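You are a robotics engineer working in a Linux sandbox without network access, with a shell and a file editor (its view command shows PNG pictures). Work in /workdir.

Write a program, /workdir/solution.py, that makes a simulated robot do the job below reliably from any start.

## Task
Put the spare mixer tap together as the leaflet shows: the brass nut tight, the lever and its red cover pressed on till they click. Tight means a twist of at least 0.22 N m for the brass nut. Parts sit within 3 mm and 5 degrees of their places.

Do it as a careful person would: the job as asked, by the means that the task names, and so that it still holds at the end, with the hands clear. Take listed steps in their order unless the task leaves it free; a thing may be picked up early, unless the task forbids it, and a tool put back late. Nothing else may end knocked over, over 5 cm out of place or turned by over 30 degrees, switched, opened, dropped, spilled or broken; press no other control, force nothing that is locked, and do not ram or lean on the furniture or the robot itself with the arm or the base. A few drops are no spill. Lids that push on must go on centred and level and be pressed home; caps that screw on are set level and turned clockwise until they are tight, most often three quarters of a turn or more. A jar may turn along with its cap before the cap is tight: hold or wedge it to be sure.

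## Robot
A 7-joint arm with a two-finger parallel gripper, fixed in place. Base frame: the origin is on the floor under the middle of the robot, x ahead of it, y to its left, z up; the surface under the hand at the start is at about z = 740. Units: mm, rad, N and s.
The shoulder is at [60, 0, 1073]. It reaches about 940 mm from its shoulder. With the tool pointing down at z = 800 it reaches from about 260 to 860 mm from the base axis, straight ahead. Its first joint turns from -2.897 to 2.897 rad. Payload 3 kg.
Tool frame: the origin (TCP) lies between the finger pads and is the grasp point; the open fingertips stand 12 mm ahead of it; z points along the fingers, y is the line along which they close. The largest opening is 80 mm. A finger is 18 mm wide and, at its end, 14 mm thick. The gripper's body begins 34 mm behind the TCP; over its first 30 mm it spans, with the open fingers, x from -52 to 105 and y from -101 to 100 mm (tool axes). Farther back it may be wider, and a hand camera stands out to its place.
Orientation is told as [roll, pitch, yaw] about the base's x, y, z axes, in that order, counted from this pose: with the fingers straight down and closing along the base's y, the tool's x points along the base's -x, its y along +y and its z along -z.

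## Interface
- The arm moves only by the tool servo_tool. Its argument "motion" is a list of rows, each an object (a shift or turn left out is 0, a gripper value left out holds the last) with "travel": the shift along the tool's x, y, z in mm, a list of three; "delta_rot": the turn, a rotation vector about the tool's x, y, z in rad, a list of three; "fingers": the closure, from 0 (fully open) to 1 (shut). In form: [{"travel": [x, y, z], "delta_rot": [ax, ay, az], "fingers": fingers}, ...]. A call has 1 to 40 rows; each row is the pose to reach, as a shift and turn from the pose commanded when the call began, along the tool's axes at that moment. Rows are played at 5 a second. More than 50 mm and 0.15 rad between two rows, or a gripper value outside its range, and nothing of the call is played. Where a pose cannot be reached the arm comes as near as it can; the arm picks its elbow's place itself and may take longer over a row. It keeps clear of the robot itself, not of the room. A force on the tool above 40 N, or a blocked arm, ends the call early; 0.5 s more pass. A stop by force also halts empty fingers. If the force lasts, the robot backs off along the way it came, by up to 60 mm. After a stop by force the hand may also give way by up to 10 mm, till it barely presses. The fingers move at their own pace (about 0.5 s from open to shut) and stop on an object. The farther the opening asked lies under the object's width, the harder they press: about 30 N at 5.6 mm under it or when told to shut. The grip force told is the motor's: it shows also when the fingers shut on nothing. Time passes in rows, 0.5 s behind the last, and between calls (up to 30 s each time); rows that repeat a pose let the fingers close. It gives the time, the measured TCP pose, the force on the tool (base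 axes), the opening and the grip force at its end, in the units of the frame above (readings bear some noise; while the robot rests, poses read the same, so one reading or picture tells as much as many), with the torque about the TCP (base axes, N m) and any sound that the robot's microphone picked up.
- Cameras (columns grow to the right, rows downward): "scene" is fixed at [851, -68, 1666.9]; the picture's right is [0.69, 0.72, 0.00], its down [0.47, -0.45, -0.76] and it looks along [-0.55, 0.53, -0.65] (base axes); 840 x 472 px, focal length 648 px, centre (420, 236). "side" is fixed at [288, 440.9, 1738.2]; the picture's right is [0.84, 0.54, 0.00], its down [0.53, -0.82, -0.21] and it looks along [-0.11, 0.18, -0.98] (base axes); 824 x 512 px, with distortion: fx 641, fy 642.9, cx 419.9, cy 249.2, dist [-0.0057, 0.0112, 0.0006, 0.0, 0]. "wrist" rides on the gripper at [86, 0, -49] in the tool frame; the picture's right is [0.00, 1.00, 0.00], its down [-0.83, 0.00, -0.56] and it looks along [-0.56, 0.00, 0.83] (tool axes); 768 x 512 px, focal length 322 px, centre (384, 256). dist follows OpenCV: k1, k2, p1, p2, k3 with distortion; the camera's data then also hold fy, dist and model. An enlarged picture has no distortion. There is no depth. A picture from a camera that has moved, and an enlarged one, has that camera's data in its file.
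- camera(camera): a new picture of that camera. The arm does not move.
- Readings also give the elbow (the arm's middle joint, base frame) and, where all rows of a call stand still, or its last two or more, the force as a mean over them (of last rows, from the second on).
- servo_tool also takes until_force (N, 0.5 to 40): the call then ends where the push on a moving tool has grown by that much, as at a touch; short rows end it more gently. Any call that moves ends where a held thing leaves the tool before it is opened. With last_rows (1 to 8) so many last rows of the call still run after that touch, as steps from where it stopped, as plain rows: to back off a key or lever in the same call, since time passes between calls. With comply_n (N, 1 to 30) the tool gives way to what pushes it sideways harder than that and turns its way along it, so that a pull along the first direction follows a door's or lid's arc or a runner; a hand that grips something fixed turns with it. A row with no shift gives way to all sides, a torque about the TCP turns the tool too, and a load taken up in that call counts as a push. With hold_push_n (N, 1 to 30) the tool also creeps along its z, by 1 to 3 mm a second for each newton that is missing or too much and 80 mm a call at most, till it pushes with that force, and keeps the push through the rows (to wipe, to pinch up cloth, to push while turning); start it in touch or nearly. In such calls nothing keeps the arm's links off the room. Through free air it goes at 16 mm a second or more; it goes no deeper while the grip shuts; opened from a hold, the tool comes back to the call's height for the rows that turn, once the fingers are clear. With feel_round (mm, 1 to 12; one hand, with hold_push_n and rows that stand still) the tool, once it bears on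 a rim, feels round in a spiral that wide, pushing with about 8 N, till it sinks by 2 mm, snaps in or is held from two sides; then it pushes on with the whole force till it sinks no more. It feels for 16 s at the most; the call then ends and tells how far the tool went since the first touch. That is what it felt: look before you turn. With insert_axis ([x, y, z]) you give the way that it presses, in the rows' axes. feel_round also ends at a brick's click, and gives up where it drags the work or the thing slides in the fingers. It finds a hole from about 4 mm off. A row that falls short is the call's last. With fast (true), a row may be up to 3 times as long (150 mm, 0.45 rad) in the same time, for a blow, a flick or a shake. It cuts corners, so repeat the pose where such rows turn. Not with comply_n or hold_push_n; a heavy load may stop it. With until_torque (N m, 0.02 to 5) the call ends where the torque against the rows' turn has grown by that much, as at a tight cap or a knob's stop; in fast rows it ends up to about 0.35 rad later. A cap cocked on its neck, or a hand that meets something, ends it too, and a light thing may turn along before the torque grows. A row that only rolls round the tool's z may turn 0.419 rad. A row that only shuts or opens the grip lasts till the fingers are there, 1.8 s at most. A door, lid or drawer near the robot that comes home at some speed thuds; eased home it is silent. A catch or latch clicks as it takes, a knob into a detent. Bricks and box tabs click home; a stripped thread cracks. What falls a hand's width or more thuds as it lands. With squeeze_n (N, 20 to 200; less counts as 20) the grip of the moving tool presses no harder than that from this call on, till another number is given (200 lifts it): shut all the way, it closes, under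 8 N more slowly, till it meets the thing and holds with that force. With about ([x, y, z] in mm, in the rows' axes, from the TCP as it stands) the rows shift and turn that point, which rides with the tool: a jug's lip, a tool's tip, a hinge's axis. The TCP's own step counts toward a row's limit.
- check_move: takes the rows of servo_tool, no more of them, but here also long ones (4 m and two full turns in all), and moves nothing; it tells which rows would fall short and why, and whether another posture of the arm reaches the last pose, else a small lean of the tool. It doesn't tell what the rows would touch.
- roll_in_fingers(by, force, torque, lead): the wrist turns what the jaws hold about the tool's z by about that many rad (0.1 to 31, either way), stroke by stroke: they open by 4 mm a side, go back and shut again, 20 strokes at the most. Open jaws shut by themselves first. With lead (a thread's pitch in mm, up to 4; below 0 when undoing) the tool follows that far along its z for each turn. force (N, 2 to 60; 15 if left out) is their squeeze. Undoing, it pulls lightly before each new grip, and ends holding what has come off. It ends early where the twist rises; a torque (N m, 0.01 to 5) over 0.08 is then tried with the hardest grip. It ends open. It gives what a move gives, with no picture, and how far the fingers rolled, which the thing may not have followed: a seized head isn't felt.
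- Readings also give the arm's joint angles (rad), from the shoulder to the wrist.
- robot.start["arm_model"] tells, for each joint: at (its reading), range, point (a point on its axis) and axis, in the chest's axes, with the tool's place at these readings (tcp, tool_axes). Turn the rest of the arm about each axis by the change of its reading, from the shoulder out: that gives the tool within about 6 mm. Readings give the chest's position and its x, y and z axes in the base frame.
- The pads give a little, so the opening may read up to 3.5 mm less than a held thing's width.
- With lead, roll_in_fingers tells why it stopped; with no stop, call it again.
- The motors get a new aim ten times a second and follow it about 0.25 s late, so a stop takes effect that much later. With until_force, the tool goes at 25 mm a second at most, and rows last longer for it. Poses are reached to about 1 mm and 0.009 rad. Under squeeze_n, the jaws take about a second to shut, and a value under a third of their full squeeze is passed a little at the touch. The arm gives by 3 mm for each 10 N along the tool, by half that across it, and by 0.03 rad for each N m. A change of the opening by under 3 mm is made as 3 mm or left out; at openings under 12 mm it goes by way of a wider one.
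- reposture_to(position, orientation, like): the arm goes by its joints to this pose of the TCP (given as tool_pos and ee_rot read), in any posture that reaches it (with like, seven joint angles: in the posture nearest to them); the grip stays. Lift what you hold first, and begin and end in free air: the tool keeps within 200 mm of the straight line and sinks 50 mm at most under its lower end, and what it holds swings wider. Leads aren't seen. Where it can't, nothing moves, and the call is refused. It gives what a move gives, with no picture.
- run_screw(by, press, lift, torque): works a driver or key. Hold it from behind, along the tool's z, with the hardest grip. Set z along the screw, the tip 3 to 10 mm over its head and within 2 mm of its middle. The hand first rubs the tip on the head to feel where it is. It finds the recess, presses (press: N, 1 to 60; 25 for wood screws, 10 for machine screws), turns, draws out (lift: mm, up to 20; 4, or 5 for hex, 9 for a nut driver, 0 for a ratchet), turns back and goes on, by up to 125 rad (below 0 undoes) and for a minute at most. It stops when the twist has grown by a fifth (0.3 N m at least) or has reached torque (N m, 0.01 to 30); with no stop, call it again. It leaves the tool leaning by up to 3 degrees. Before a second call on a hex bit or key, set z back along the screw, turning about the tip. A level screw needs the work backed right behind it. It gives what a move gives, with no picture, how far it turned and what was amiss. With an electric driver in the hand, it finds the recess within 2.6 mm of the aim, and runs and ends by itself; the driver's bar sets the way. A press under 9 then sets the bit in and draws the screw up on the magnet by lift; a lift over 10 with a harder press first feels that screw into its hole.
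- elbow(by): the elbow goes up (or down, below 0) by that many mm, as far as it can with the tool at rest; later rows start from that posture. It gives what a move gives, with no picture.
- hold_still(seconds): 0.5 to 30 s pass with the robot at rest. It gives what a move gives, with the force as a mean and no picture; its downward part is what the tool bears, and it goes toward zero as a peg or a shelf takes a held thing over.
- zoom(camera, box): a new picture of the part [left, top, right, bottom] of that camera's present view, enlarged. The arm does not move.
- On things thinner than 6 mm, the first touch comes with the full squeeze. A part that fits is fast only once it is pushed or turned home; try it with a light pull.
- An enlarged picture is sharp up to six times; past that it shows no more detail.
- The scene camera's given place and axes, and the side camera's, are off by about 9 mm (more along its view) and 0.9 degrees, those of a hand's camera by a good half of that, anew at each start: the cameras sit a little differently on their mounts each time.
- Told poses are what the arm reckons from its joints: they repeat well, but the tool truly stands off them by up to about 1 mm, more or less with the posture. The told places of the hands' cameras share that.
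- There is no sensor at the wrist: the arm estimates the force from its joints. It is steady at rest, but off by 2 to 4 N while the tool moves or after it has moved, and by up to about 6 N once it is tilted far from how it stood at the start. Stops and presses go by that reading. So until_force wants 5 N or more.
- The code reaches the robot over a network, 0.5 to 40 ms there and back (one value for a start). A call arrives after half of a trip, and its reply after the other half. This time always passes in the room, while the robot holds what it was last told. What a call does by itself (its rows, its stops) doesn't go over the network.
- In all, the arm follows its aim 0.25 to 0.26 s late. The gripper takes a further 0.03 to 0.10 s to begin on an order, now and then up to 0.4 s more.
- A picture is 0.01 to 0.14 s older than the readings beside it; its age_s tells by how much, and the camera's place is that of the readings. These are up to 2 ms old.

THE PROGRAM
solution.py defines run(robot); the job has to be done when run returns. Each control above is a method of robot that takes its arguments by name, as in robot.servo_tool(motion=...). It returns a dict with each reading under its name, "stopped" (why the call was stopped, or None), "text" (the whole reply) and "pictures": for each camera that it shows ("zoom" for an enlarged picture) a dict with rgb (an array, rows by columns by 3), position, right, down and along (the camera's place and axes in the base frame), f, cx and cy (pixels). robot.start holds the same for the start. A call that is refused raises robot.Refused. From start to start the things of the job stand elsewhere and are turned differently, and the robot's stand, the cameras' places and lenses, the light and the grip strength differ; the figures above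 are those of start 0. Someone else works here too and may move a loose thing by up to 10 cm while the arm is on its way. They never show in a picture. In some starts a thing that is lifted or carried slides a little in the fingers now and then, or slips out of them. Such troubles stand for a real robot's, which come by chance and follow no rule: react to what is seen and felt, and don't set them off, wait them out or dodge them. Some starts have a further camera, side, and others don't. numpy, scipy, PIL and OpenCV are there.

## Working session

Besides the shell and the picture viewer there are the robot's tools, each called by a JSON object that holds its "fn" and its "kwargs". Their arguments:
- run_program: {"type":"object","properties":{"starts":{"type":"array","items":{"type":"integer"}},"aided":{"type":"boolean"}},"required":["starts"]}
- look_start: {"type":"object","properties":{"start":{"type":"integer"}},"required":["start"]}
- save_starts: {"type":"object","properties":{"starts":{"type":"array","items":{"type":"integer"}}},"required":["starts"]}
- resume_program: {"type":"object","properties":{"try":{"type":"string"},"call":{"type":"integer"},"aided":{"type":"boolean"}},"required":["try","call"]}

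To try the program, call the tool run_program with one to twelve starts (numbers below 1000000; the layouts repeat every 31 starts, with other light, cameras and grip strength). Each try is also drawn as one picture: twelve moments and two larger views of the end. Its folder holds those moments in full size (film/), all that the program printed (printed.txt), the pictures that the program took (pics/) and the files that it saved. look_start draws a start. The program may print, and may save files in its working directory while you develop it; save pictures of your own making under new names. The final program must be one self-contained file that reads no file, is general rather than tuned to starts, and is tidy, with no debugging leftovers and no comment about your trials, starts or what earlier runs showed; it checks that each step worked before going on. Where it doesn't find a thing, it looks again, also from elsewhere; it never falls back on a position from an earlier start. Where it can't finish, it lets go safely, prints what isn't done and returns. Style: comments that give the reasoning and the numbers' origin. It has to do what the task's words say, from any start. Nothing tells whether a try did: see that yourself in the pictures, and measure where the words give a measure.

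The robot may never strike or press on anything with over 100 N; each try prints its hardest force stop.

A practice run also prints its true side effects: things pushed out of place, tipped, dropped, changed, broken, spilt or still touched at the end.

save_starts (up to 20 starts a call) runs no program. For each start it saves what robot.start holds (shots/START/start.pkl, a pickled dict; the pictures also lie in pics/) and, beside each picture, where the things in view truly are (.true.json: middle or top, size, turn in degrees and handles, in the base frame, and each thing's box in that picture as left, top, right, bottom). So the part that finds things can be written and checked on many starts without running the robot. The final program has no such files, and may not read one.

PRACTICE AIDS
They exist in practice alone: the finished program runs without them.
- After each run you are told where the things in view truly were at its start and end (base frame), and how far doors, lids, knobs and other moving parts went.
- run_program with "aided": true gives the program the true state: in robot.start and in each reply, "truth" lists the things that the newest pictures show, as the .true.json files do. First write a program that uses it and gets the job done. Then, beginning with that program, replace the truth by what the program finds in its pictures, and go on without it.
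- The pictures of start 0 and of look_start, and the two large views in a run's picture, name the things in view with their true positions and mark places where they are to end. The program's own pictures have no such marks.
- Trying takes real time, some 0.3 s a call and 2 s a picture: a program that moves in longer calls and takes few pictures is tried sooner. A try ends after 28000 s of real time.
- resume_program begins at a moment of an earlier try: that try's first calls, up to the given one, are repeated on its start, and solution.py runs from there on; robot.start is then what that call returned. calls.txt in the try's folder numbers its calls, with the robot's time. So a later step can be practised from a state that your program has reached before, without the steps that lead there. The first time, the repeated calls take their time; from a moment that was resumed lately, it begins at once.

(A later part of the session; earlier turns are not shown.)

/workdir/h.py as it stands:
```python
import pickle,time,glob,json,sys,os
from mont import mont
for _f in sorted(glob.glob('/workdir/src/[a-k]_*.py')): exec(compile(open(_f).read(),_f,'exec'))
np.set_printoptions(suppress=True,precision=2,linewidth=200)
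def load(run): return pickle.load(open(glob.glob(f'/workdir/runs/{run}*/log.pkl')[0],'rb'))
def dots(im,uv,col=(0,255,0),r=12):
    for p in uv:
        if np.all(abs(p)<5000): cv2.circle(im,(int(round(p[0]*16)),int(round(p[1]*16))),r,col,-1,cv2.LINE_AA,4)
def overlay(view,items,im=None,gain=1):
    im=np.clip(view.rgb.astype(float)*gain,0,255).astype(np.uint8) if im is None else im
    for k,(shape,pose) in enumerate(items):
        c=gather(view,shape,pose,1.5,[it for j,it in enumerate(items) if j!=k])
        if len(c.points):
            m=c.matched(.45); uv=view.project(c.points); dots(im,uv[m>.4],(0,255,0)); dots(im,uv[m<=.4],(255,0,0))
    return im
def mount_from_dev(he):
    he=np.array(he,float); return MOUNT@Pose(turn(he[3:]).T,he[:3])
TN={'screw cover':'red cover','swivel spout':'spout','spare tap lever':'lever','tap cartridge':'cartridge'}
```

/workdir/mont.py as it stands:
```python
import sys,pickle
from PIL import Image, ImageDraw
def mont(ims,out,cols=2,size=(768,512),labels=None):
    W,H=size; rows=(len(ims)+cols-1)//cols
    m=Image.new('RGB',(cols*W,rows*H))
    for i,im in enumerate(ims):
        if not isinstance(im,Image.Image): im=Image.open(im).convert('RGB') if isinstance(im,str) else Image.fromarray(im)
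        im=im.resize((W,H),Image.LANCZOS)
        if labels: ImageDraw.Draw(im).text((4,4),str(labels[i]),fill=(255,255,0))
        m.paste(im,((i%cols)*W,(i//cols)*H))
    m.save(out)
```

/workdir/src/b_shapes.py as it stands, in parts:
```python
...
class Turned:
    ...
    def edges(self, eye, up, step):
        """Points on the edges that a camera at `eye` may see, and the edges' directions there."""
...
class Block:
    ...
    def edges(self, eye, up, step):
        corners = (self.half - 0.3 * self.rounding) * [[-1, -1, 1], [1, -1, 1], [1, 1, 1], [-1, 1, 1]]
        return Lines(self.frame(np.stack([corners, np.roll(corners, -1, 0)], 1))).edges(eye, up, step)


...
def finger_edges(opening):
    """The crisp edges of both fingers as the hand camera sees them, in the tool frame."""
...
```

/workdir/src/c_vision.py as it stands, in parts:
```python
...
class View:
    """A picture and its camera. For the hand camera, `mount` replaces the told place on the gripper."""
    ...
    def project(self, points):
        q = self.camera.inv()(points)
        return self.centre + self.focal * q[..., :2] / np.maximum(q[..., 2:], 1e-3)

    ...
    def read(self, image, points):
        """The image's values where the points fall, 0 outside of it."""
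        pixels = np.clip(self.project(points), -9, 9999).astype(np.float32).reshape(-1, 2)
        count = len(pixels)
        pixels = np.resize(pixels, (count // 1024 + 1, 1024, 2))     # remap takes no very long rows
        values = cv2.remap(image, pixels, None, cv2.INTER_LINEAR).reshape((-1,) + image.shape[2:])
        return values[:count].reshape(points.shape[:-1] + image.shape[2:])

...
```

{"fn": "run_program", "kwargs": {"starts": [0,1,3,4], "aided": true}}

```text
start 0: the program ran to its end; ended at 29 s after 24 calls; force stops 0; side effects: none; picture: runs/006_start0/film.png
truly, at the start (base frame, mm): base seal middle [57.0, 570.0, 762.0], turned 3.0 degrees; plinth ring middle [447.0, 564.0, 747.0], turned 13.0 degrees; slip ring middle [52.0, 660.0, 762.0], turned 3.0 degrees; swivel spout middle [202.0, 659.0, 775.0], turned 82.0 degrees; slip ring middle [47.0, 750.0, 762.0], turned 3.0 degrees; tap cartridge middle [468.0, 688.0, 774.0], turned -149.0 degrees; dome cover middle [375.0, 662.0, 758.0], turned -22.0 degrees; brass nut middle [212.0, 482.0, 748.0], turned -83.0 degrees; spare tap lever middle [368.0, 798.0, 758.0], turned 177.0 degrees; screw cover middle [343.0, 595.0, 746.0], turned -159.0 degrees; rail knob middle [-145.0, 578.0, 752.0], turned 0.0 degrees; rail knob middle [-205.0, 578.0, 752.0], turned 0.0 degrees; tap parts board middle [7.0, 658.0, 766.0], turned 3.0 degrees; cutlery pot middle [-175.0, 673.0, 787.0], turned 0.0 degrees
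truly, at the end (base frame, mm): base seal middle [57.0, 570.0, 762.0], turned 3.0 degrees; plinth ring middle [447.0, 564.0, 747.0], turned 13.0 degrees; slip ring middle [52.0, 660.0, 762.0], turned 3.0 degrees; swivel spout middle [202.0, 659.0, 775.0], turned 82.0 degrees; slip ring middle [47.0, 750.0, 762.0], turned 3.0 degrees; tap cartridge middle [468.0, 688.0, 774.0], turned -149.0 degrees; dome cover middle [375.0, 662.0, 758.0], turned -22.0 degrees; brass nut middle [212.0, 482.0, 748.0], turned -83.0 degrees; spare tap lever middle [368.0, 798.0, 758.0], turned 177.0 degrees; screw cover middle [343.0, 595.0, 746.0], turned -159.0 degrees; tap parts board middle [7.0, 658.0, 766.0], turned 3.0 degrees; tap leaflet middle [230.0, 937.0, 873.0], turned 0.0 degrees; rail knob middle [-145.0, 578.0, 752.0], turned 0.0 degrees; cutlery pot middle [-175.0, 673.0, 787.0], turned 0.0 degrees
.0, 937.0, 873.0], 'size': [420.0, 193.0, 265.0], 'yaw': 0.0, 'tilt': 0, 'foot_top_z': [740.0, 1005.0]}, {'name': 'rail knob', 'centre': [-145.0, 578.0, 752.0], 'size': [24.0, 23.0, 25.0], 'yaw': 0.0, 'tilt': 0, 'foot_top_z': [740.0, 765.0]}, {'name': 'cutlery pot', 'centre': [-175.0, 673.0, 787.0], 'size': [55.0, 55.0, 95.0], 'yaw': 0.0, 'tilt': 0, 'foot_top_z': [740.0, 835.0]}], 'pictures': {}}
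  [24] check_move every row is in reach
{'stopped': None, 'every row is in reach': '', 'truth': [{'name': 'base seal', 'centre': [57.0, 570.0, 762.0], 'size': [57.0, 57.0, 5.0], 'yaw': 3.0, 'tilt': 0, 'foot_top_z': [760.0, 765.0]}, {'name': 'plinth ring', 'centre': [447.0, 564.0, 747.0], 'size': [59.0, 59.0, 14.0], 'yaw': 13.0, 'tilt': 0, 'foot_top_z': [740.0, 754.0]}, {'name': 'slip ring', 'centre': [52.0, 660.0, 762.0], 'size': [56.0, 56.0, 5.0], 'yaw': 3.0, 'tilt': 0, 'foot_top_z': [760.0, 765.0]}, {'name': 'swivel spout', 'centre': [202.0, 659.0, 775.0], 'size': [202.0, 55.0, 90.0], 'yaw': 82.0, 'tilt': 11, 'foot_top_z': [711.0, 839.0]}, {'name': 'slip ring', 'centre': [47.0, 750.0, 762.0], 'size': [56.0, 56.0, 5.0], 'yaw': 3.0, 'tilt': 0, 'foot_top_z': [760.0, 765.0]}, {'name': 'tap cartridge', 'centre': [468.0, 688.0, 774.0], 'size': [35.0, 34.0, 68.0], 'yaw': -149.0, 'tilt': 0, 'foot_top_z': [740.0, 808.0]}, {'name': 'dome cover', 'centre': [375.0, 662.0, 758.0], 'size': [58.0, 58.0, 36.0], 'yaw': -22.0, 'tilt': 0, 'foot_top_z': [740.0, 776.0]}, {'name': 'brass nut', 'centre': [212.0, 482.0, 748.0], 'size': [50.0, 50.0, 17.0], 'yaw': -83.0, 'tilt': 0, 'foot_top_z': [740.0, 757.0]}, {'name': 'spare tap lever', 'centre': [368.0, 798.0, 758.0], 'size': [119.0, 43.0, 36.0], 'yaw': 177.0, 'tilt': 0, 'foot_top_z': [740.0, 776.0]}, {'name': 'screw cover', 'centre': [343.0, 595.0, 746.0], 'size': [18.0, 18.0, 13.0], 'yaw': -159.0, 'tilt': 0, 'foot_top_z': [740.0, 753.0]}, {'name': 'tap parts board', 'centre': [7.0, 658.0, 766.0], 'size': [170.0, 270.0, 52.0], 'yaw': 3.0, 'tilt': 0, 'foot_top_z': [740.0, 792.0]}, {'name': 'tap leaflet', 'centre': [230.0, 937.0, 873.0], 'size': [420.0, 193.0, 265.0], 'yaw': 0.0, 'tilt': 0, 'foot_top_z': [740.0, 1005.0]}, {'name': 'rail knob',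 'centre': [-145.0, 578.0, 752.0], 'size': [24.0, 23.0, 25.0], 'yaw': 0.0, 'tilt': 0, 'foot_top_z': [740.0, 765.0]}, {'name': 'cutlery pot', 'centre': [-175.0, 673.0, 787.0], 'size': [55.0, 55.0, 95.0], 'yaw': 0.0, 'tilt': 0, 'foot_top_z': [740.0, 835.0]}], 'pictures': {}}
real 49.16377592086792

start 1: the program ran to its end; ended at 31 s after 24 calls; force stops 0; side effects: none; picture: runs/006_start1/film.png
truly, at the start (base frame, mm): base seal middle [25.0, 580.0, 762.0], turned 5.0 degrees; plinth ring middle [135.0, 499.0, 747.0], turned -152.0 degrees; slip ring middle [17.0, 670.0, 762.0], turned 5.0 degrees; swivel spout middle [-139.0, 532.0, 760.0], turned 121.0 degrees; slip ring middle [9.0, 759.0, 762.0], turned 5.0 degrees; tap cartridge middle [433.0, 586.0, 774.0], turned 60.0 degrees; dome cover middle [276.0, 702.0, 758.0], turned 78.0 degrees; brass nut middle [158.0, 723.0, 748.0], turned -100.0 degrees; spare tap lever middle [405.0, 734.0, 758.0], turned -143.0 degrees; screw cover middle [230.0, 783.0, 746.0], turned 113.0 degrees
truly, at the end (base frame, mm): base seal middle [25.0, 580.0, 762.0], turned 5.0 degrees; plinth ring middle [135.0, 499.0, 747.0], turned -152.0 degrees; slip ring middle [17.0, 670.0, 762.0], turned 5.0 degrees; swivel spout middle [-139.0, 532.0, 760.0], turned 121.0 degrees; slip ring middle [9.0, 759.0, 762.0], turned 5.0 degrees; tap cartridge middle [433.0, 586.0, 774.0], turned 60.0 degrees; dome cover middle [276.0, 702.0, 758.0], turned 78.0 degrees; brass nut middle [158.0, 723.0, 748.0], turned -100.0 degrees; spare tap lever middle [405.0, 734.0, 758.0], turned -143.0 degrees; screw cover middle [230.0, 783.0, 746.0], turned 113.0 degrees; tap parts board middle [-28.0, 666.0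, 766.0], turned 5.0 degrees; tap leaflet middle [195.0, 933.0, 873.0], turned 0.0 degrees; rail knob middle [-208.0, 569.0, 752.0], turned 0.0 degrees; cutlery pot middle [-225.0, 673.0, 787.0], turned 0.0 degrees
 933.0, 873.0], 'size': [420.0, 193.0, 265.0], 'yaw': 0.0, 'tilt': 0, 'foot_top_z': [740.0, 1005.0]}, {'name': 'rail knob', 'centre': [-208.0, 569.0, 752.0], 'size': [24.0, 23.0, 25.0], 'yaw': 0.0, 'tilt': 0, 'foot_top_z': [740.0, 765.0]}, {'name': 'cutlery pot', 'centre': [-225.0, 673.0, 787.0], 'size': [55.0, 55.0, 95.0], 'yaw': 0.0, 'tilt': 0, 'foot_top_z': [740.0, 835.0]}], 'pictures': {}}
  [24] check_move every row is in reach
{'stopped': None, 'every row is in reach': '', 'truth': [{'name': 'base seal', 'centre': [25.0, 580.0, 762.0], 'size': [57.0, 57.0, 5.0], 'yaw': 5.0, 'tilt': 0, 'foot_top_z': [760.0, 765.0]}, {'name': 'plinth ring', 'centre': [135.0, 499.0, 747.0], 'size': [59.0, 59.0, 14.0], 'yaw': -152.0, 'tilt': 0, 'foot_top_z': [740.0, 754.0]}, {'name': 'slip ring', 'centre': [17.0, 670.0, 762.0], 'size': [56.0, 56.0, 5.0], 'yaw': 5.0, 'tilt': 0, 'foot_top_z': [760.0, 765.0]}, {'name': 'swivel spout', 'centre': [-139.0, 532.0, 760.0], 'size': [202.0, 55.0, 90.0], 'yaw': 121.0, 'tilt': 90, 'foot_top_z': [722.0, 798.0]}, {'name': 'slip ring', 'centre': [9.0, 759.0, 762.0], 'size': [56.0, 56.0, 5.0], 'yaw': 5.0, 'tilt': 0, 'foot_top_z': [760.0, 765.0]}, {'name': 'tap cartridge', 'centre': [433.0, 586.0, 774.0], 'size': [35.0, 34.0, 68.0], 'yaw': 60.0, 'tilt': 0, 'foot_top_z': [740.0, 808.0]}, {'name': 'dome cover', 'centre': [276.0, 702.0, 758.0], 'size': [58.0, 58.0, 36.0], 'yaw': 78.0, 'tilt': 0, 'foot_top_z': [740.0, 776.0]}, {'name': 'brass nut', 'centre': [158.0, 723.0, 748.0], 'size': [50.0, 50.0, 17.0], 'yaw': -100.0, 'tilt': 0, 'foot_top_z':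 [740.0, 757.0]}, {'name': 'spare tap lever', 'centre': [405.0, 734.0, 758.0], 'size': [119.0, 43.0, 36.0], 'yaw': -143.0, 'tilt': 0, 'foot_top_z': [740.0, 776.0]}, {'name': 'screw cover', 'centre': [230.0, 783.0, 746.0], 'size': [18.0, 18.0, 13.0], 'yaw': 113.0, 'tilt': 0, 'foot_top_z': [740.0, 753.0]}, {'name': 'tap parts board', 'centre': [-28.0, 666.0, 766.0], 'size': [170.0, 270.0, 52.0], 'yaw': 5.0, 'tilt': 0, 'foot_top_z': [740.0, 792.0]}, {'name': 'tap leaflet', 'centre': [195.0, 933.0, 873.0], 'size': [420.0, 193.0, 265.0], 'yaw': 0.0, 'tilt': 0, 'foot_top_z': [740.0, 1005.0]}, {'name': 'rail knob', 'centre': [-208.0, 569.0, 752.0], 'size': [24.0, 23.0, 25.0], 'yaw': 0.0, 'tilt': 0, 'foot_top_z': [740.0, 765.0]}, {'name': 'cutlery pot', 'centre': [-225.0, 673.0, 787.0], 'size': [55.0, 55.0, 95.0], 'yaw': 0.0, 'tilt': 0, 'foot_top_z': [740.0, 835.0]}], 'pictures': {}}
real 52.52596426010132

start 3: the program ran to its end; ended at 28 s after 24 calls; force stops 0; side effects: none; picture: runs/006_start3/film.png
truly, at the start (base frame, mm): base seal middle [478.0, 79.0, 762.0], turned -102.0 degrees; plinth ring middle [659.0, -356.0, 747.0], turned 169.0 degrees; slip ring middle [566.0, 61.0, 762.0], turned -102.0 degrees; swivel spout middle [568.0, 152.0, 797.0], turned 168.0 degrees; slip ring middle [654.0, 42.0, 762.0], turned -102.0 degrees; tap cartridge middle [414.0, -131.0, 774.0], turned -37.0 degrees; dome cover middle [508.0, -83.0, 758.0], turned 38.0 degrees; brass nut middle [591.0, -271.0, 748.0], turned -61.0 degrees; spare tap lever middle [441.0, -343.0, 758.0], turned -101.0 degrees; screw cover middle [535.0, -207.0, 746.0], turned -78.0 degrees; rail knob middle [578.0, 305.0, 752.0], turned -90.0 degrees; rail knob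 middle [578.0, 245.0, 752.0], turned -90.0 degrees; cutlery pot middle [673.0, 275.0, 787.0], turned -90.0 degrees; tap parts board middle [575.0, 105.0, 766.0], turned -102.0 degrees; rack base middle [623.0, 510.0, 755.0], turned -90.0 degrees
truly, at the end (base frame, mm): base seal middle [478.0, 79.0, 762.0], turned -102.0 degrees; plinth ring middle [659.0, -356.0, 747.0], turned 169.0 degrees; slip ring middle [566.0, 61.0, 762.0], turned -102.0 degrees; swivel spout middle [568.0, 152.0, 797.0], turned 168.0 degrees; slip ring middle [654.0, 42.0, 762.0], turned -102.0 degrees; tap cartridge middle [414.0, -131.0, 774.0], turned -37.0 degrees; dome cover middle [508.0, -83.0, 758.0], turned 38.0 degrees; brass nut middle [591.0, -271.0, 748.0], turned -61.0 degrees; spare tap lever middle [441.0, -343.0, 758.0], turned -101.0 degrees; screw cover middle [535.0, -207.0, 746.0], turned -78.0 degrees; tap parts board middle [575.0, 105.0, 766.0], turned -102.0 degrees; tap leaflet middle [908.0, -137.0, 873.0], turned -85.0 degrees; rail knob middle [578.0, 245.0, 752.0], turned -90.0 degrees; cutlery pot middle [673.0, 275.0, 787.0], turned -90.0 degrees
[420.0, 193.0, 265.0], 'yaw': -85.0, 'tilt': 0, 'foot_top_z': [740.0, 1005.0]}, {'name': 'rail knob', 'centre': [578.0, 245.0, 752.0], 'size': [24.0, 23.0, 25.0], 'yaw': -90.0, 'tilt': 0, 'foot_top_z': [740.0, 765.0]}, {'name': 'cutlery pot', 'centre': [673.0, 275.0, 787.0], 'size': [55.0, 55.0, 95.0], 'yaw': -90.0, 'tilt': 0, 'foot_top_z': [740.0, 835.0]}], 'pictures': {}}
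  [24] check_move every row is in reach
{'stopped': None, 'every row is in reach': '', 'truth': [{'name': 'base seal', 'centre': [478.0, 79.0, 762.0], 'size': [57.0, 57.0, 5.0], 'yaw': -102.0, 'tilt': 0, 'foot_top_z': [760.0, 765.0]}, {'name': 'plinth ring', 'centre': [659.0, -356.0, 747.0], 'size': [59.0, 59.0, 14.0], 'yaw': 169.0, 'tilt': 0, 'foot_top_z': [740.0, 754.0]}, {'name': 'slip ring', 'centre': [566.0, 61.0, 762.0], 'size': [56.0, 56.0, 5.0], 'yaw': -102.0, 'tilt': 0, 'foot_top_z': [760.0, 765.0]}, {'name': 'swivel spout', 'centre': [568.0, 152.0, 797.0], 'size': [202.0, 55.0, 90.0], 'yaw': 168.0, 'tilt': 0, 'foot_top_z': [752.0, 842.0]}, {'name': 'slip ring', 'centre': [654.0, 42.0, 762.0], 'size': [56.0, 56.0, 5.0], 'yaw': -102.0, 'tilt': 0, 'foot_top_z': [760.0, 765.0]}, {'name': 'tap cartridge', 'centre': [414.0, -131.0, 774.0], 'size': [35.0, 34.0, 68.0], 'yaw': -37.0, 'tilt': 0, 'foot_top_z': [740.0, 808.0]}, {'name': 'dome cover', 'centre': [508.0, -83.0, 758.0], 'size': [58.0, 58.0, 36.0], 'yaw': 38.0, 'tilt': 0, 'foot_top_z': [740.0, 776.0]}, {'name': 'brass nut', 'centre': [591.0, -271.0, 748.0], 'size': [50.0, 50.0, 17.0], 'yaw': -61.0, 'tilt': 0, 'foot_top_z': [740.0, 757.0]}, {'name': 'spare tap lever', 'centre': [441.0, -343.0, 758.0], 'size': [119.0, 43.0, 36.0], 'yaw': -101.0, 'tilt': 0, 'foot_top_z': [740.0, 776.0]}, {'name': 'screw cover', 'centre': [535.0, -207.0, 746.0], 'size': [18.0, 18.0, 13.0], 'yaw': -78.0, 'tilt': 0, 'foot_top_z': [740.0, 753.0]}, {'name': 'tap parts board', 'centre': [575.0, 105.0, 766.0], 'size': [170.0, 270.0, 52.0], 'yaw': -102.0, 'tilt': 0, 'foot_top_z': [740.0, 792.0]}, {'name': 'tap leaflet', 'centre': [908.0, -137.0, 873.0], 'size': [420.0, 193.0, 265.0], 'yaw': -85.0, 'tilt': 0, 'foot_top_z': [740.0, 1005.0]},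 {'name': 'rail knob', 'centre': [578.0, 245.0, 752.0], 'size': [24.0, 23.0, 25.0], 'yaw': -90.0, 'tilt': 0, 'foot_top_z': [740.0, 765.0]}, {'name': 'cutlery pot', 'centre': [673.0, 275.0, 787.0], 'size': [55.0, 55.0, 95.0], 'yaw': -90.0, 'tilt': 0, 'foot_top_z': [740.0, 835.0]}], 'pictures': {}}
real 47.96077585220337

start 4: the program ran to its end; ended at 28 s after 24 calls; force stops 0; side effects: none; picture: runs/006_start4/film.png
truly, at the start (base frame, mm): base seal middle [544.0, 182.0, 762.0], turned -78.0 degrees; plinth ring middle [834.0, -87.0, 747.0], turned -158.0 degrees; slip ring middle [632.0, 201.0, 762.0], turned -78.0 degrees; swivel spout middle [467.0, 160.0, 771.0], turned 98.0 degrees; slip ring middle [720.0, 220.0, 762.0], turned -78.0 degrees; tap cartridge middle [782.0, -188.0, 774.0], turned 177.0 degrees; dome cover middle [556.0, -71.0, 758.0], turned 58.0 degrees; brass nut middle [783.0, 21.0, 748.0], turned 63.0 degrees; spare tap lever middle [686.0, -210.0, 758.0], turned 60.0 degrees; screw cover middle [483.0, -172.0, 746.0], turned -74.0 degrees
truly, at the end (base frame, mm): base seal middle [544.0, 182.0, 762.0], turned -78.0 degrees; plinth ring middle [834.0, -87.0, 747.0], turned -158.0 degrees; slip ring middle [632.0, 201.0, 762.0], turned -78.0 degrees; swivel spout middle [467.0, 160.0, 771.0], turned 98.0 degrees; slip ring middle [720.0, 220.0, 762.0], turned -78.0 degrees; tap cartridge middle [782.0, -188.0, 774.0], turned 177.0 degrees; dome cover middle [556.0, -71.0, 758.0], turned 58.0 degrees; brass nut middle [783.0, 21.0, 748.0], turned 63.0 degrees; spare tap lever middle [686.0, -210.0, 758.0], turned 60.0 degrees; screw cover middle [483.0, -172.0, 746.0], turned -74.0 degrees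; tap parts board middle [622.0, 245.0, 766.0], turned -78.0 degrees; tap leaflet middle [987.0, 20.0, 873.0], turned -90.0 degrees; rail knob middle [628.0, 395.0, 752.0], turned -90.0 degrees; cutlery pot middle [723.0, 425.0, 787.0], turned -90.0 degrees
'size': [420.0, 193.0, 265.0], 'yaw': -90.0, 'tilt': 0, 'foot_top_z': [740.0, 1005.0]}, {'name': 'rail knob', 'centre': [628.0, 395.0, 752.0], 'size': [24.0, 23.0, 25.0], 'yaw': -90.0, 'tilt': 0, 'foot_top_z': [740.0, 765.0]}, {'name': 'cutlery pot', 'centre': [723.0, 425.0, 787.0], 'size': [55.0, 55.0, 95.0], 'yaw': -90.0, 'tilt': 0, 'foot_top_z': [740.0, 835.0]}], 'pictures': {}}
  [24] check_move every row is in reach
{'stopped': None, 'every row is in reach': '', 'truth': [{'name': 'base seal', 'centre': [544.0, 182.0, 762.0], 'size': [57.0, 57.0, 5.0], 'yaw': -78.0, 'tilt': 0, 'foot_top_z': [760.0, 765.0]}, {'name': 'plinth ring', 'centre': [834.0, -87.0, 747.0], 'size': [59.0, 59.0, 14.0], 'yaw': -158.0, 'tilt': 0, 'foot_top_z': [740.0, 754.0]}, {'name': 'slip ring', 'centre': [632.0, 201.0, 762.0], 'size': [56.0, 56.0, 5.0], 'yaw': -78.0, 'tilt': 0, 'foot_top_z': [760.0, 765.0]}, {'name': 'swivel spout', 'centre': [467.0, 160.0, 771.0], 'size': [202.0, 55.0, 90.0], 'yaw': 98.0, 'tilt': 15, 'foot_top_z': [701.0, 841.0]}, {'name': 'slip ring', 'centre': [720.0, 220.0, 762.0], 'size': [56.0, 56.0, 5.0], 'yaw': -78.0, 'tilt': 0, 'foot_top_z': [760.0, 765.0]}, {'name': 'tap cartridge', 'centre': [782.0, -188.0, 774.0], 'size': [35.0, 34.0, 68.0], 'yaw': 177.0, 'tilt': 0, 'foot_top_z': [740.0, 808.0]}, {'name': 'dome cover', 'centre': [556.0, -71.0, 758.0], 'size': [58.0, 58.0, 36.0], 'yaw': 58.0, 'tilt': 0, 'foot_top_z': [740.0, 776.0]}, {'name': 'brass nut', 'centre': [783.0, 21.0, 748.0], 'size': [50.0, 50.0, 17.0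], 'yaw': 63.0, 'tilt': 0, 'foot_top_z': [740.0, 757.0]}, {'name': 'spare tap lever', 'centre': [686.0, -210.0, 758.0], 'size': [119.0, 43.0, 36.0], 'yaw': 60.0, 'tilt': 0, 'foot_top_z': [740.0, 776.0]}, {'name': 'screw cover', 'centre': [483.0, -172.0, 746.0], 'size': [18.0, 18.0, 13.0], 'yaw': -74.0, 'tilt': 0, 'foot_top_z': [740.0, 753.0]}, {'name': 'tap parts board', 'centre': [622.0, 245.0, 766.0], 'size': [170.0, 270.0, 52.0], 'yaw': -78.0, 'tilt': 0, 'foot_top_z': [740.0, 792.0]}, {'name': 'tap leaflet', 'centre': [987.0, 20.0, 873.0], 'size': [420.0, 193.0, 265.0], 'yaw': -90.0, 'tilt': 0, 'foot_top_z': [740.0, 1005.0]}, {'name': 'rail knob', 'centre': [628.0, 395.0, 752.0], 'size': [24.0, 23.0, 25.0], 'yaw': -90.0, 'tilt': 0, 'foot_top_z': [740.0, 765.0]}, {'name': 'cutlery pot', 'centre': [723.0, 425.0, 787.0], 'size': [55.0, 55.0, 95.0], 'yaw': -90.0, 'tilt': 0, 'foot_top_z': [740.0, 835.0]}], 'pictures': {}}
real 49.32709717750549
```

```bash
cd /workdir; ls runs; cut -c1-250 runs/*_start0/printed.txt | tail -42
```

```text
002_start0
003_start0
004_start9
005_start9
006_start0
006_start1
006_start3
006_start4
go [ 255.1  676.3 1010.7] -> [255.1, 676.3, 1010.9] [0.0, 0.0, 1.564] F [0.6, 0.3, -1.2] T [0.13, 0.26, -0.08] w 80.0 0.0 stop None q [1.361, 0.538, -0.093, 1.463, 0.051, 1.143, -0.304] [] []
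go [468.  648.4 986.4] -> [467.8, 649.0, 986.6] [0.004, 0.001, 1.574] F [2.6, 1.4, -2.7] T [-0.03, 0.37, -0.02] w 80.0 0.1 stop None q [1.089, 0.827, -0.136, 1.045, 0.105, 1.279, -0.607] [] []
go [467.8 649.  986.6] -> [467.8, 648.9, 986.5] [0.002, 0.001, 1.574] F [2.6, 1.2, -2.8] T [-0.01, 0.36, -0.03] w 80.0 0.1 stop None q [1.089, 0.827, -0.136, 1.045, 0.105, 1.278, -0.607] [] []
go [368.  758.4 970.4] -> [399.8, 723.4, 976.7] [-0.002, -0.002, 1.573] F [1.8, 2.1, -1.1] T [-0.06, 0.47, -0.07] w 80.0 0.1 stop None q [1.157, 1.176, -0.099, 0.442, 0.093, 1.524, -0.457] [] []
go [399.8 723.4 976.7] -> [398.8, 724.0, 975.3] [-0.002, -0.002, 1.573] F [1.3, 1.8, -0.6] T [0.01, 0.41, -0.03] w 80.0 0.1 stop None q [1.159, 1.173, -0.099, 0.452, 0.091, 1.518, -0.456] [] []
go [375.  622.4 970.4] -> [374.7, 622.1, 970.1] [0.0, 0.0, 1.573] F [-0.1, 1.8, -2.0] T [-0.06, 0.28, -0.09] w 80.0 0.0 stop None q [1.178, 0.553, -0.093, 1.548, 0.056, 1.044, -0.501] [] []
go [374.7 622.1 970.1] -> [374.7, 622.2, 970.0] [0.0, 0.0, 1.573] F [-0.3, 1.7, -1.9] T [-0.05, 0.26, -0.09] w 80.0 0.0 stop None q [1.178, 0.553, -0.093, 1.546, 0.056, 1.044, -0.501] [] []
go [447.  524.4 959.4] -> [447.0, 523.9, 959.5] [0.0, 0.0, 1.564] F [2.5, 2.6, -0.4] T [-0.13, 0.47, -0.02] w 80.0 0.2 stop None q [1.042, 0.426, -0.12, 1.78, 0.061, 0.939, -0.668] [] []
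go [447.  523.9 960. ] -> [447.0, 524.0, 959.4] [0.0, 0.0, 1.564] F [2.6, 2.5, -0.4] T [-0.11, 0.48, -0.01] w 80.0 0.1 stop None q [1.042, 0.426, -0.12, 1.78, 0.061, 0.939, -0.668] [] []
go [212.  442.4 960.4] -> [211.7, 442.9, 961.5] [0.002, 0.002, 1.571] F [3.2, 1.3, -0.6] T [0.05, 0.57, -0.15] w 80.0 0.1 stop None q [1.201, -0.073, 0.04, 2.468, 0.005, 0.75, -0.333] [] []
go [211.7 442.9 961.5] -> [211.8, 442.9, 961.4] [0.002, 0.002, 1.571] F [3.2, 1.3, -0.6] T [0.06, 0.57, -0.15] w 80.0 0.1 stop None q [1.201, -0.073, 0.04, 2.468, 0.005, 0.75, -0.333] [] []
go [343.  555.4 958.4] -> [343.3, 554.5, 957.9] [0.0, 0.0, 1.569] F [2.1, 1.7, -2.2] T [0.02, 0.45, -0.1] w 80.0 0.1 stop None q [1.175, 0.346, -0.082, 1.908, 0.035, 0.89, -0.494] [] []
go [343.3 554.5 960. ] -> [342.9, 554.4, 960.3] [0.0, 0.0, 1.571] F [3.5, 0.8, -0.9] T [0.13, 0.61, -0.09] w 80.0 0.1 stop None q [1.175, 0.342, -0.082, 1.906, 0.035, 0.895, -0.494] [] []
go [ 57.  530.4 974.4] -> [57.1, 531.2, 974.5] [0.0, 0.0, 1.569] F [0.2, 2.3, -0.9] T [-0.14, 0.24, -0.07] w 80.0 0.1 stop None q [1.417, 0.073, 0.161, 2.244, -0.017, 0.824, 0.019] [] []
  [1] servo t4.2 17  [-76.7, 590.3, 1080.6] [0.003, 0.0, 1.801] F[2.2, 1.1, -0.5] T[-0.01, 0.33, -0.07] w80.0/0.1 
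  [2] pic 0 survey
  [3] servo t6.3 8  [20.8, 433.0, 1080.1] [-0.002, -0.007, 1.66] F[2.3, 1.6, 0.3] T[0.04, 0.5, -0.05] w80.0/0.1 
  [4] pic 1 survey
  [5] servo t8.3 7  [172.2, 419.8, 1080.3] [-0.002, 0.009, 1.307] F[1.8, 0.8, 1.2] T[0.04, 0.42, 0.0] w80.0/0.1 
  [6] pic 2 survey
  [7] servo t10.4 8  [226.4, 622.4, 1081.3] [0.0, 0.0, 1.307] F[2.1, 0.6, -1.8] T[0.03, 0.37, -0.06] w80.0/0.0 
  [8] pic 3 survey
  [9] servo t13.0 10  [309.3, 356.8, 1079.2] [0.0, -0.009, 0.965] F[2.8, 1.9, -0.6] T[-0.12, 0.6, 0.0] w80.0/0.0 
  [10] pic 4 survey
  [11] servo t15.1 8  [473.4, 441.6, 1078.8] [0.005, 0.005, 0.817] F[1.2, 0.4, 0.9] T[0.06, 0.47, -0.1] w80.0/0.0 
  [12] pic 5 survey
[228. 618. 740.]
  [13] servo t18.1 12  [227.3, 617.4, 915.1] [0.002, -0.003, -0.295] F[2.3, 2.0, 0.0] T[-0.19, 0.39, -0.01] w80.0/0.0 
  [14] pic 6 post
  [15] pic 7 fingers
  [16] servo t21.7 15  [227.9, 617.0, 915.3] [0.0, -0.004, 1.3] F[1.7, 0.0, -0.7] T[0.07, 0.4, 0.0] w80.0/0.0 
  [17] pic 8 post
  [18] servo t25.3 15  [227.4, 617.2, 915.3] [0.003, 0.004, 2.904] F[2.9, 0.4, -1.4] T[0.09, 0.62, -0.09] w80.0/0.1 
  [19] pic 9 post
  [20] pic 10 fingers
  [21] servo t28.9 15  [228.0, 616.5, 915.2] [-0.006, -0.002, -1.876] F[1.6, 1.7, -0.3] T[-0.04, 0.52, 0.0] w80.0/0.1 
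  [22] pic 11 post
  [23] check_move would fall short: row 1 (row 1: the arm is stretched; short by 55.0 mm and 0.0 rad; no clear posture reaches the last pose from here)
{'stopped': None, 'would fall short': 'row 1 (row 1: the arm is stretched; short by 55.0 mm and 0.0 rad; no clear posture reaches the last pose from here)', 'truth': [{'name': 'base seal', 'centre': [57.0, 570.0, 762.0], 'size': [57.0, 57.0, 5.0], 'y
  [24] check_move every row is in reach
{'stopped': None, 'every row is in reach': '', 'truth': [{'name': 'base seal', 'centre': [57.0, 570.0, 762.0], 'size': [57.0, 57.0, 5.0], 'yaw': 3.0, 'tilt': 0, 'foot_top_z': [760.0, 765.0]}, {'name': 'plinth ring', 'centre': [447.0, 564.0, 747.0], '
real 49.16377592086792
```

```bash
cd /workdir; cat > t16.py <<'E'
exec(open('h.py').read())
L=load('006_start1'); mont([d['rgb'] for d in L],'pics/a.png',3,(660,440),labels=[d['tag'] for d in L])
E
python t16.py
```

```text
(no output)
```

View /workdir/pics/a.png

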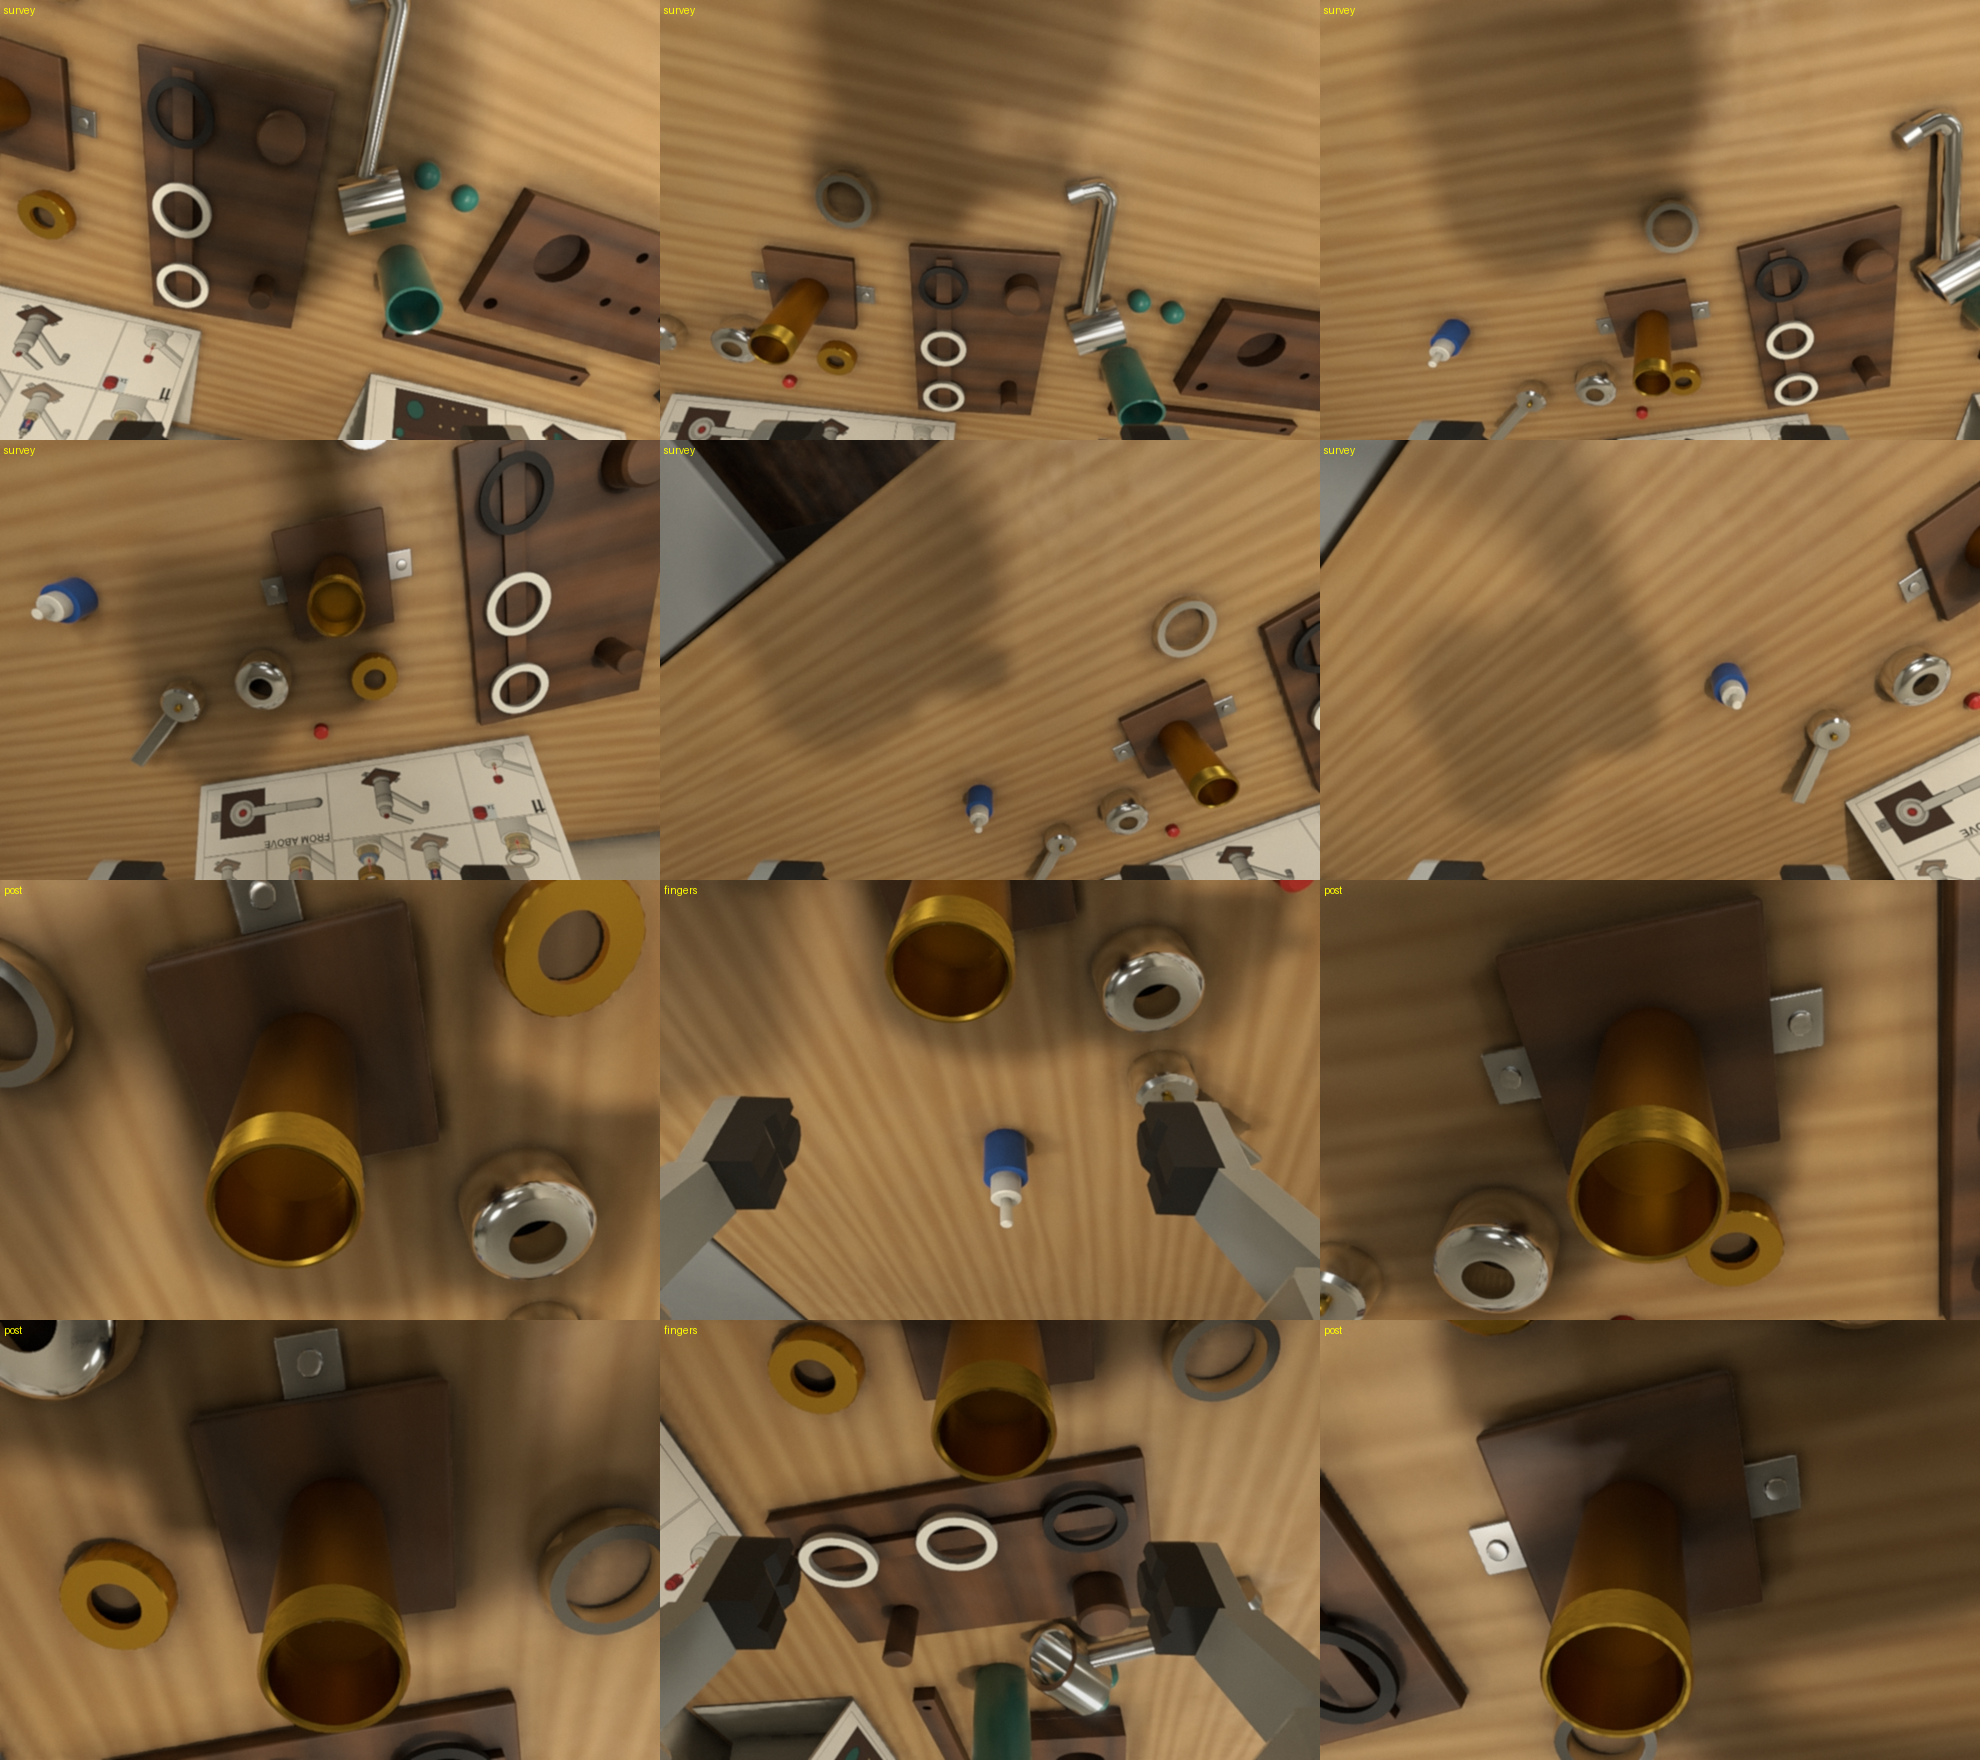

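```bash
cd /workdir; cat > t17.py <<'E'
exec(open('h.py').read())
L=load('005'); bench=np.array([4.85,.6,.06]); mount=mount_from_dev([-.6,1.3,11.7,-.002,.002,-.007])
ims=[]
for d,w in ((L[0],80),(L[3],25)):
    v=View(d,bench,mount,w); im=(255*(v.rgb/255.)**.6).astype(np.uint8); ims.append(im.copy())
    p,a=finger_edges(w).edges(None,None,.6); dots(im,v.project(v.tool(p)),r=8); ims.append(im)
mont(ims,'pics/a.png',2,(960,640))
E
python t17.py
```

```text
(no output)
```

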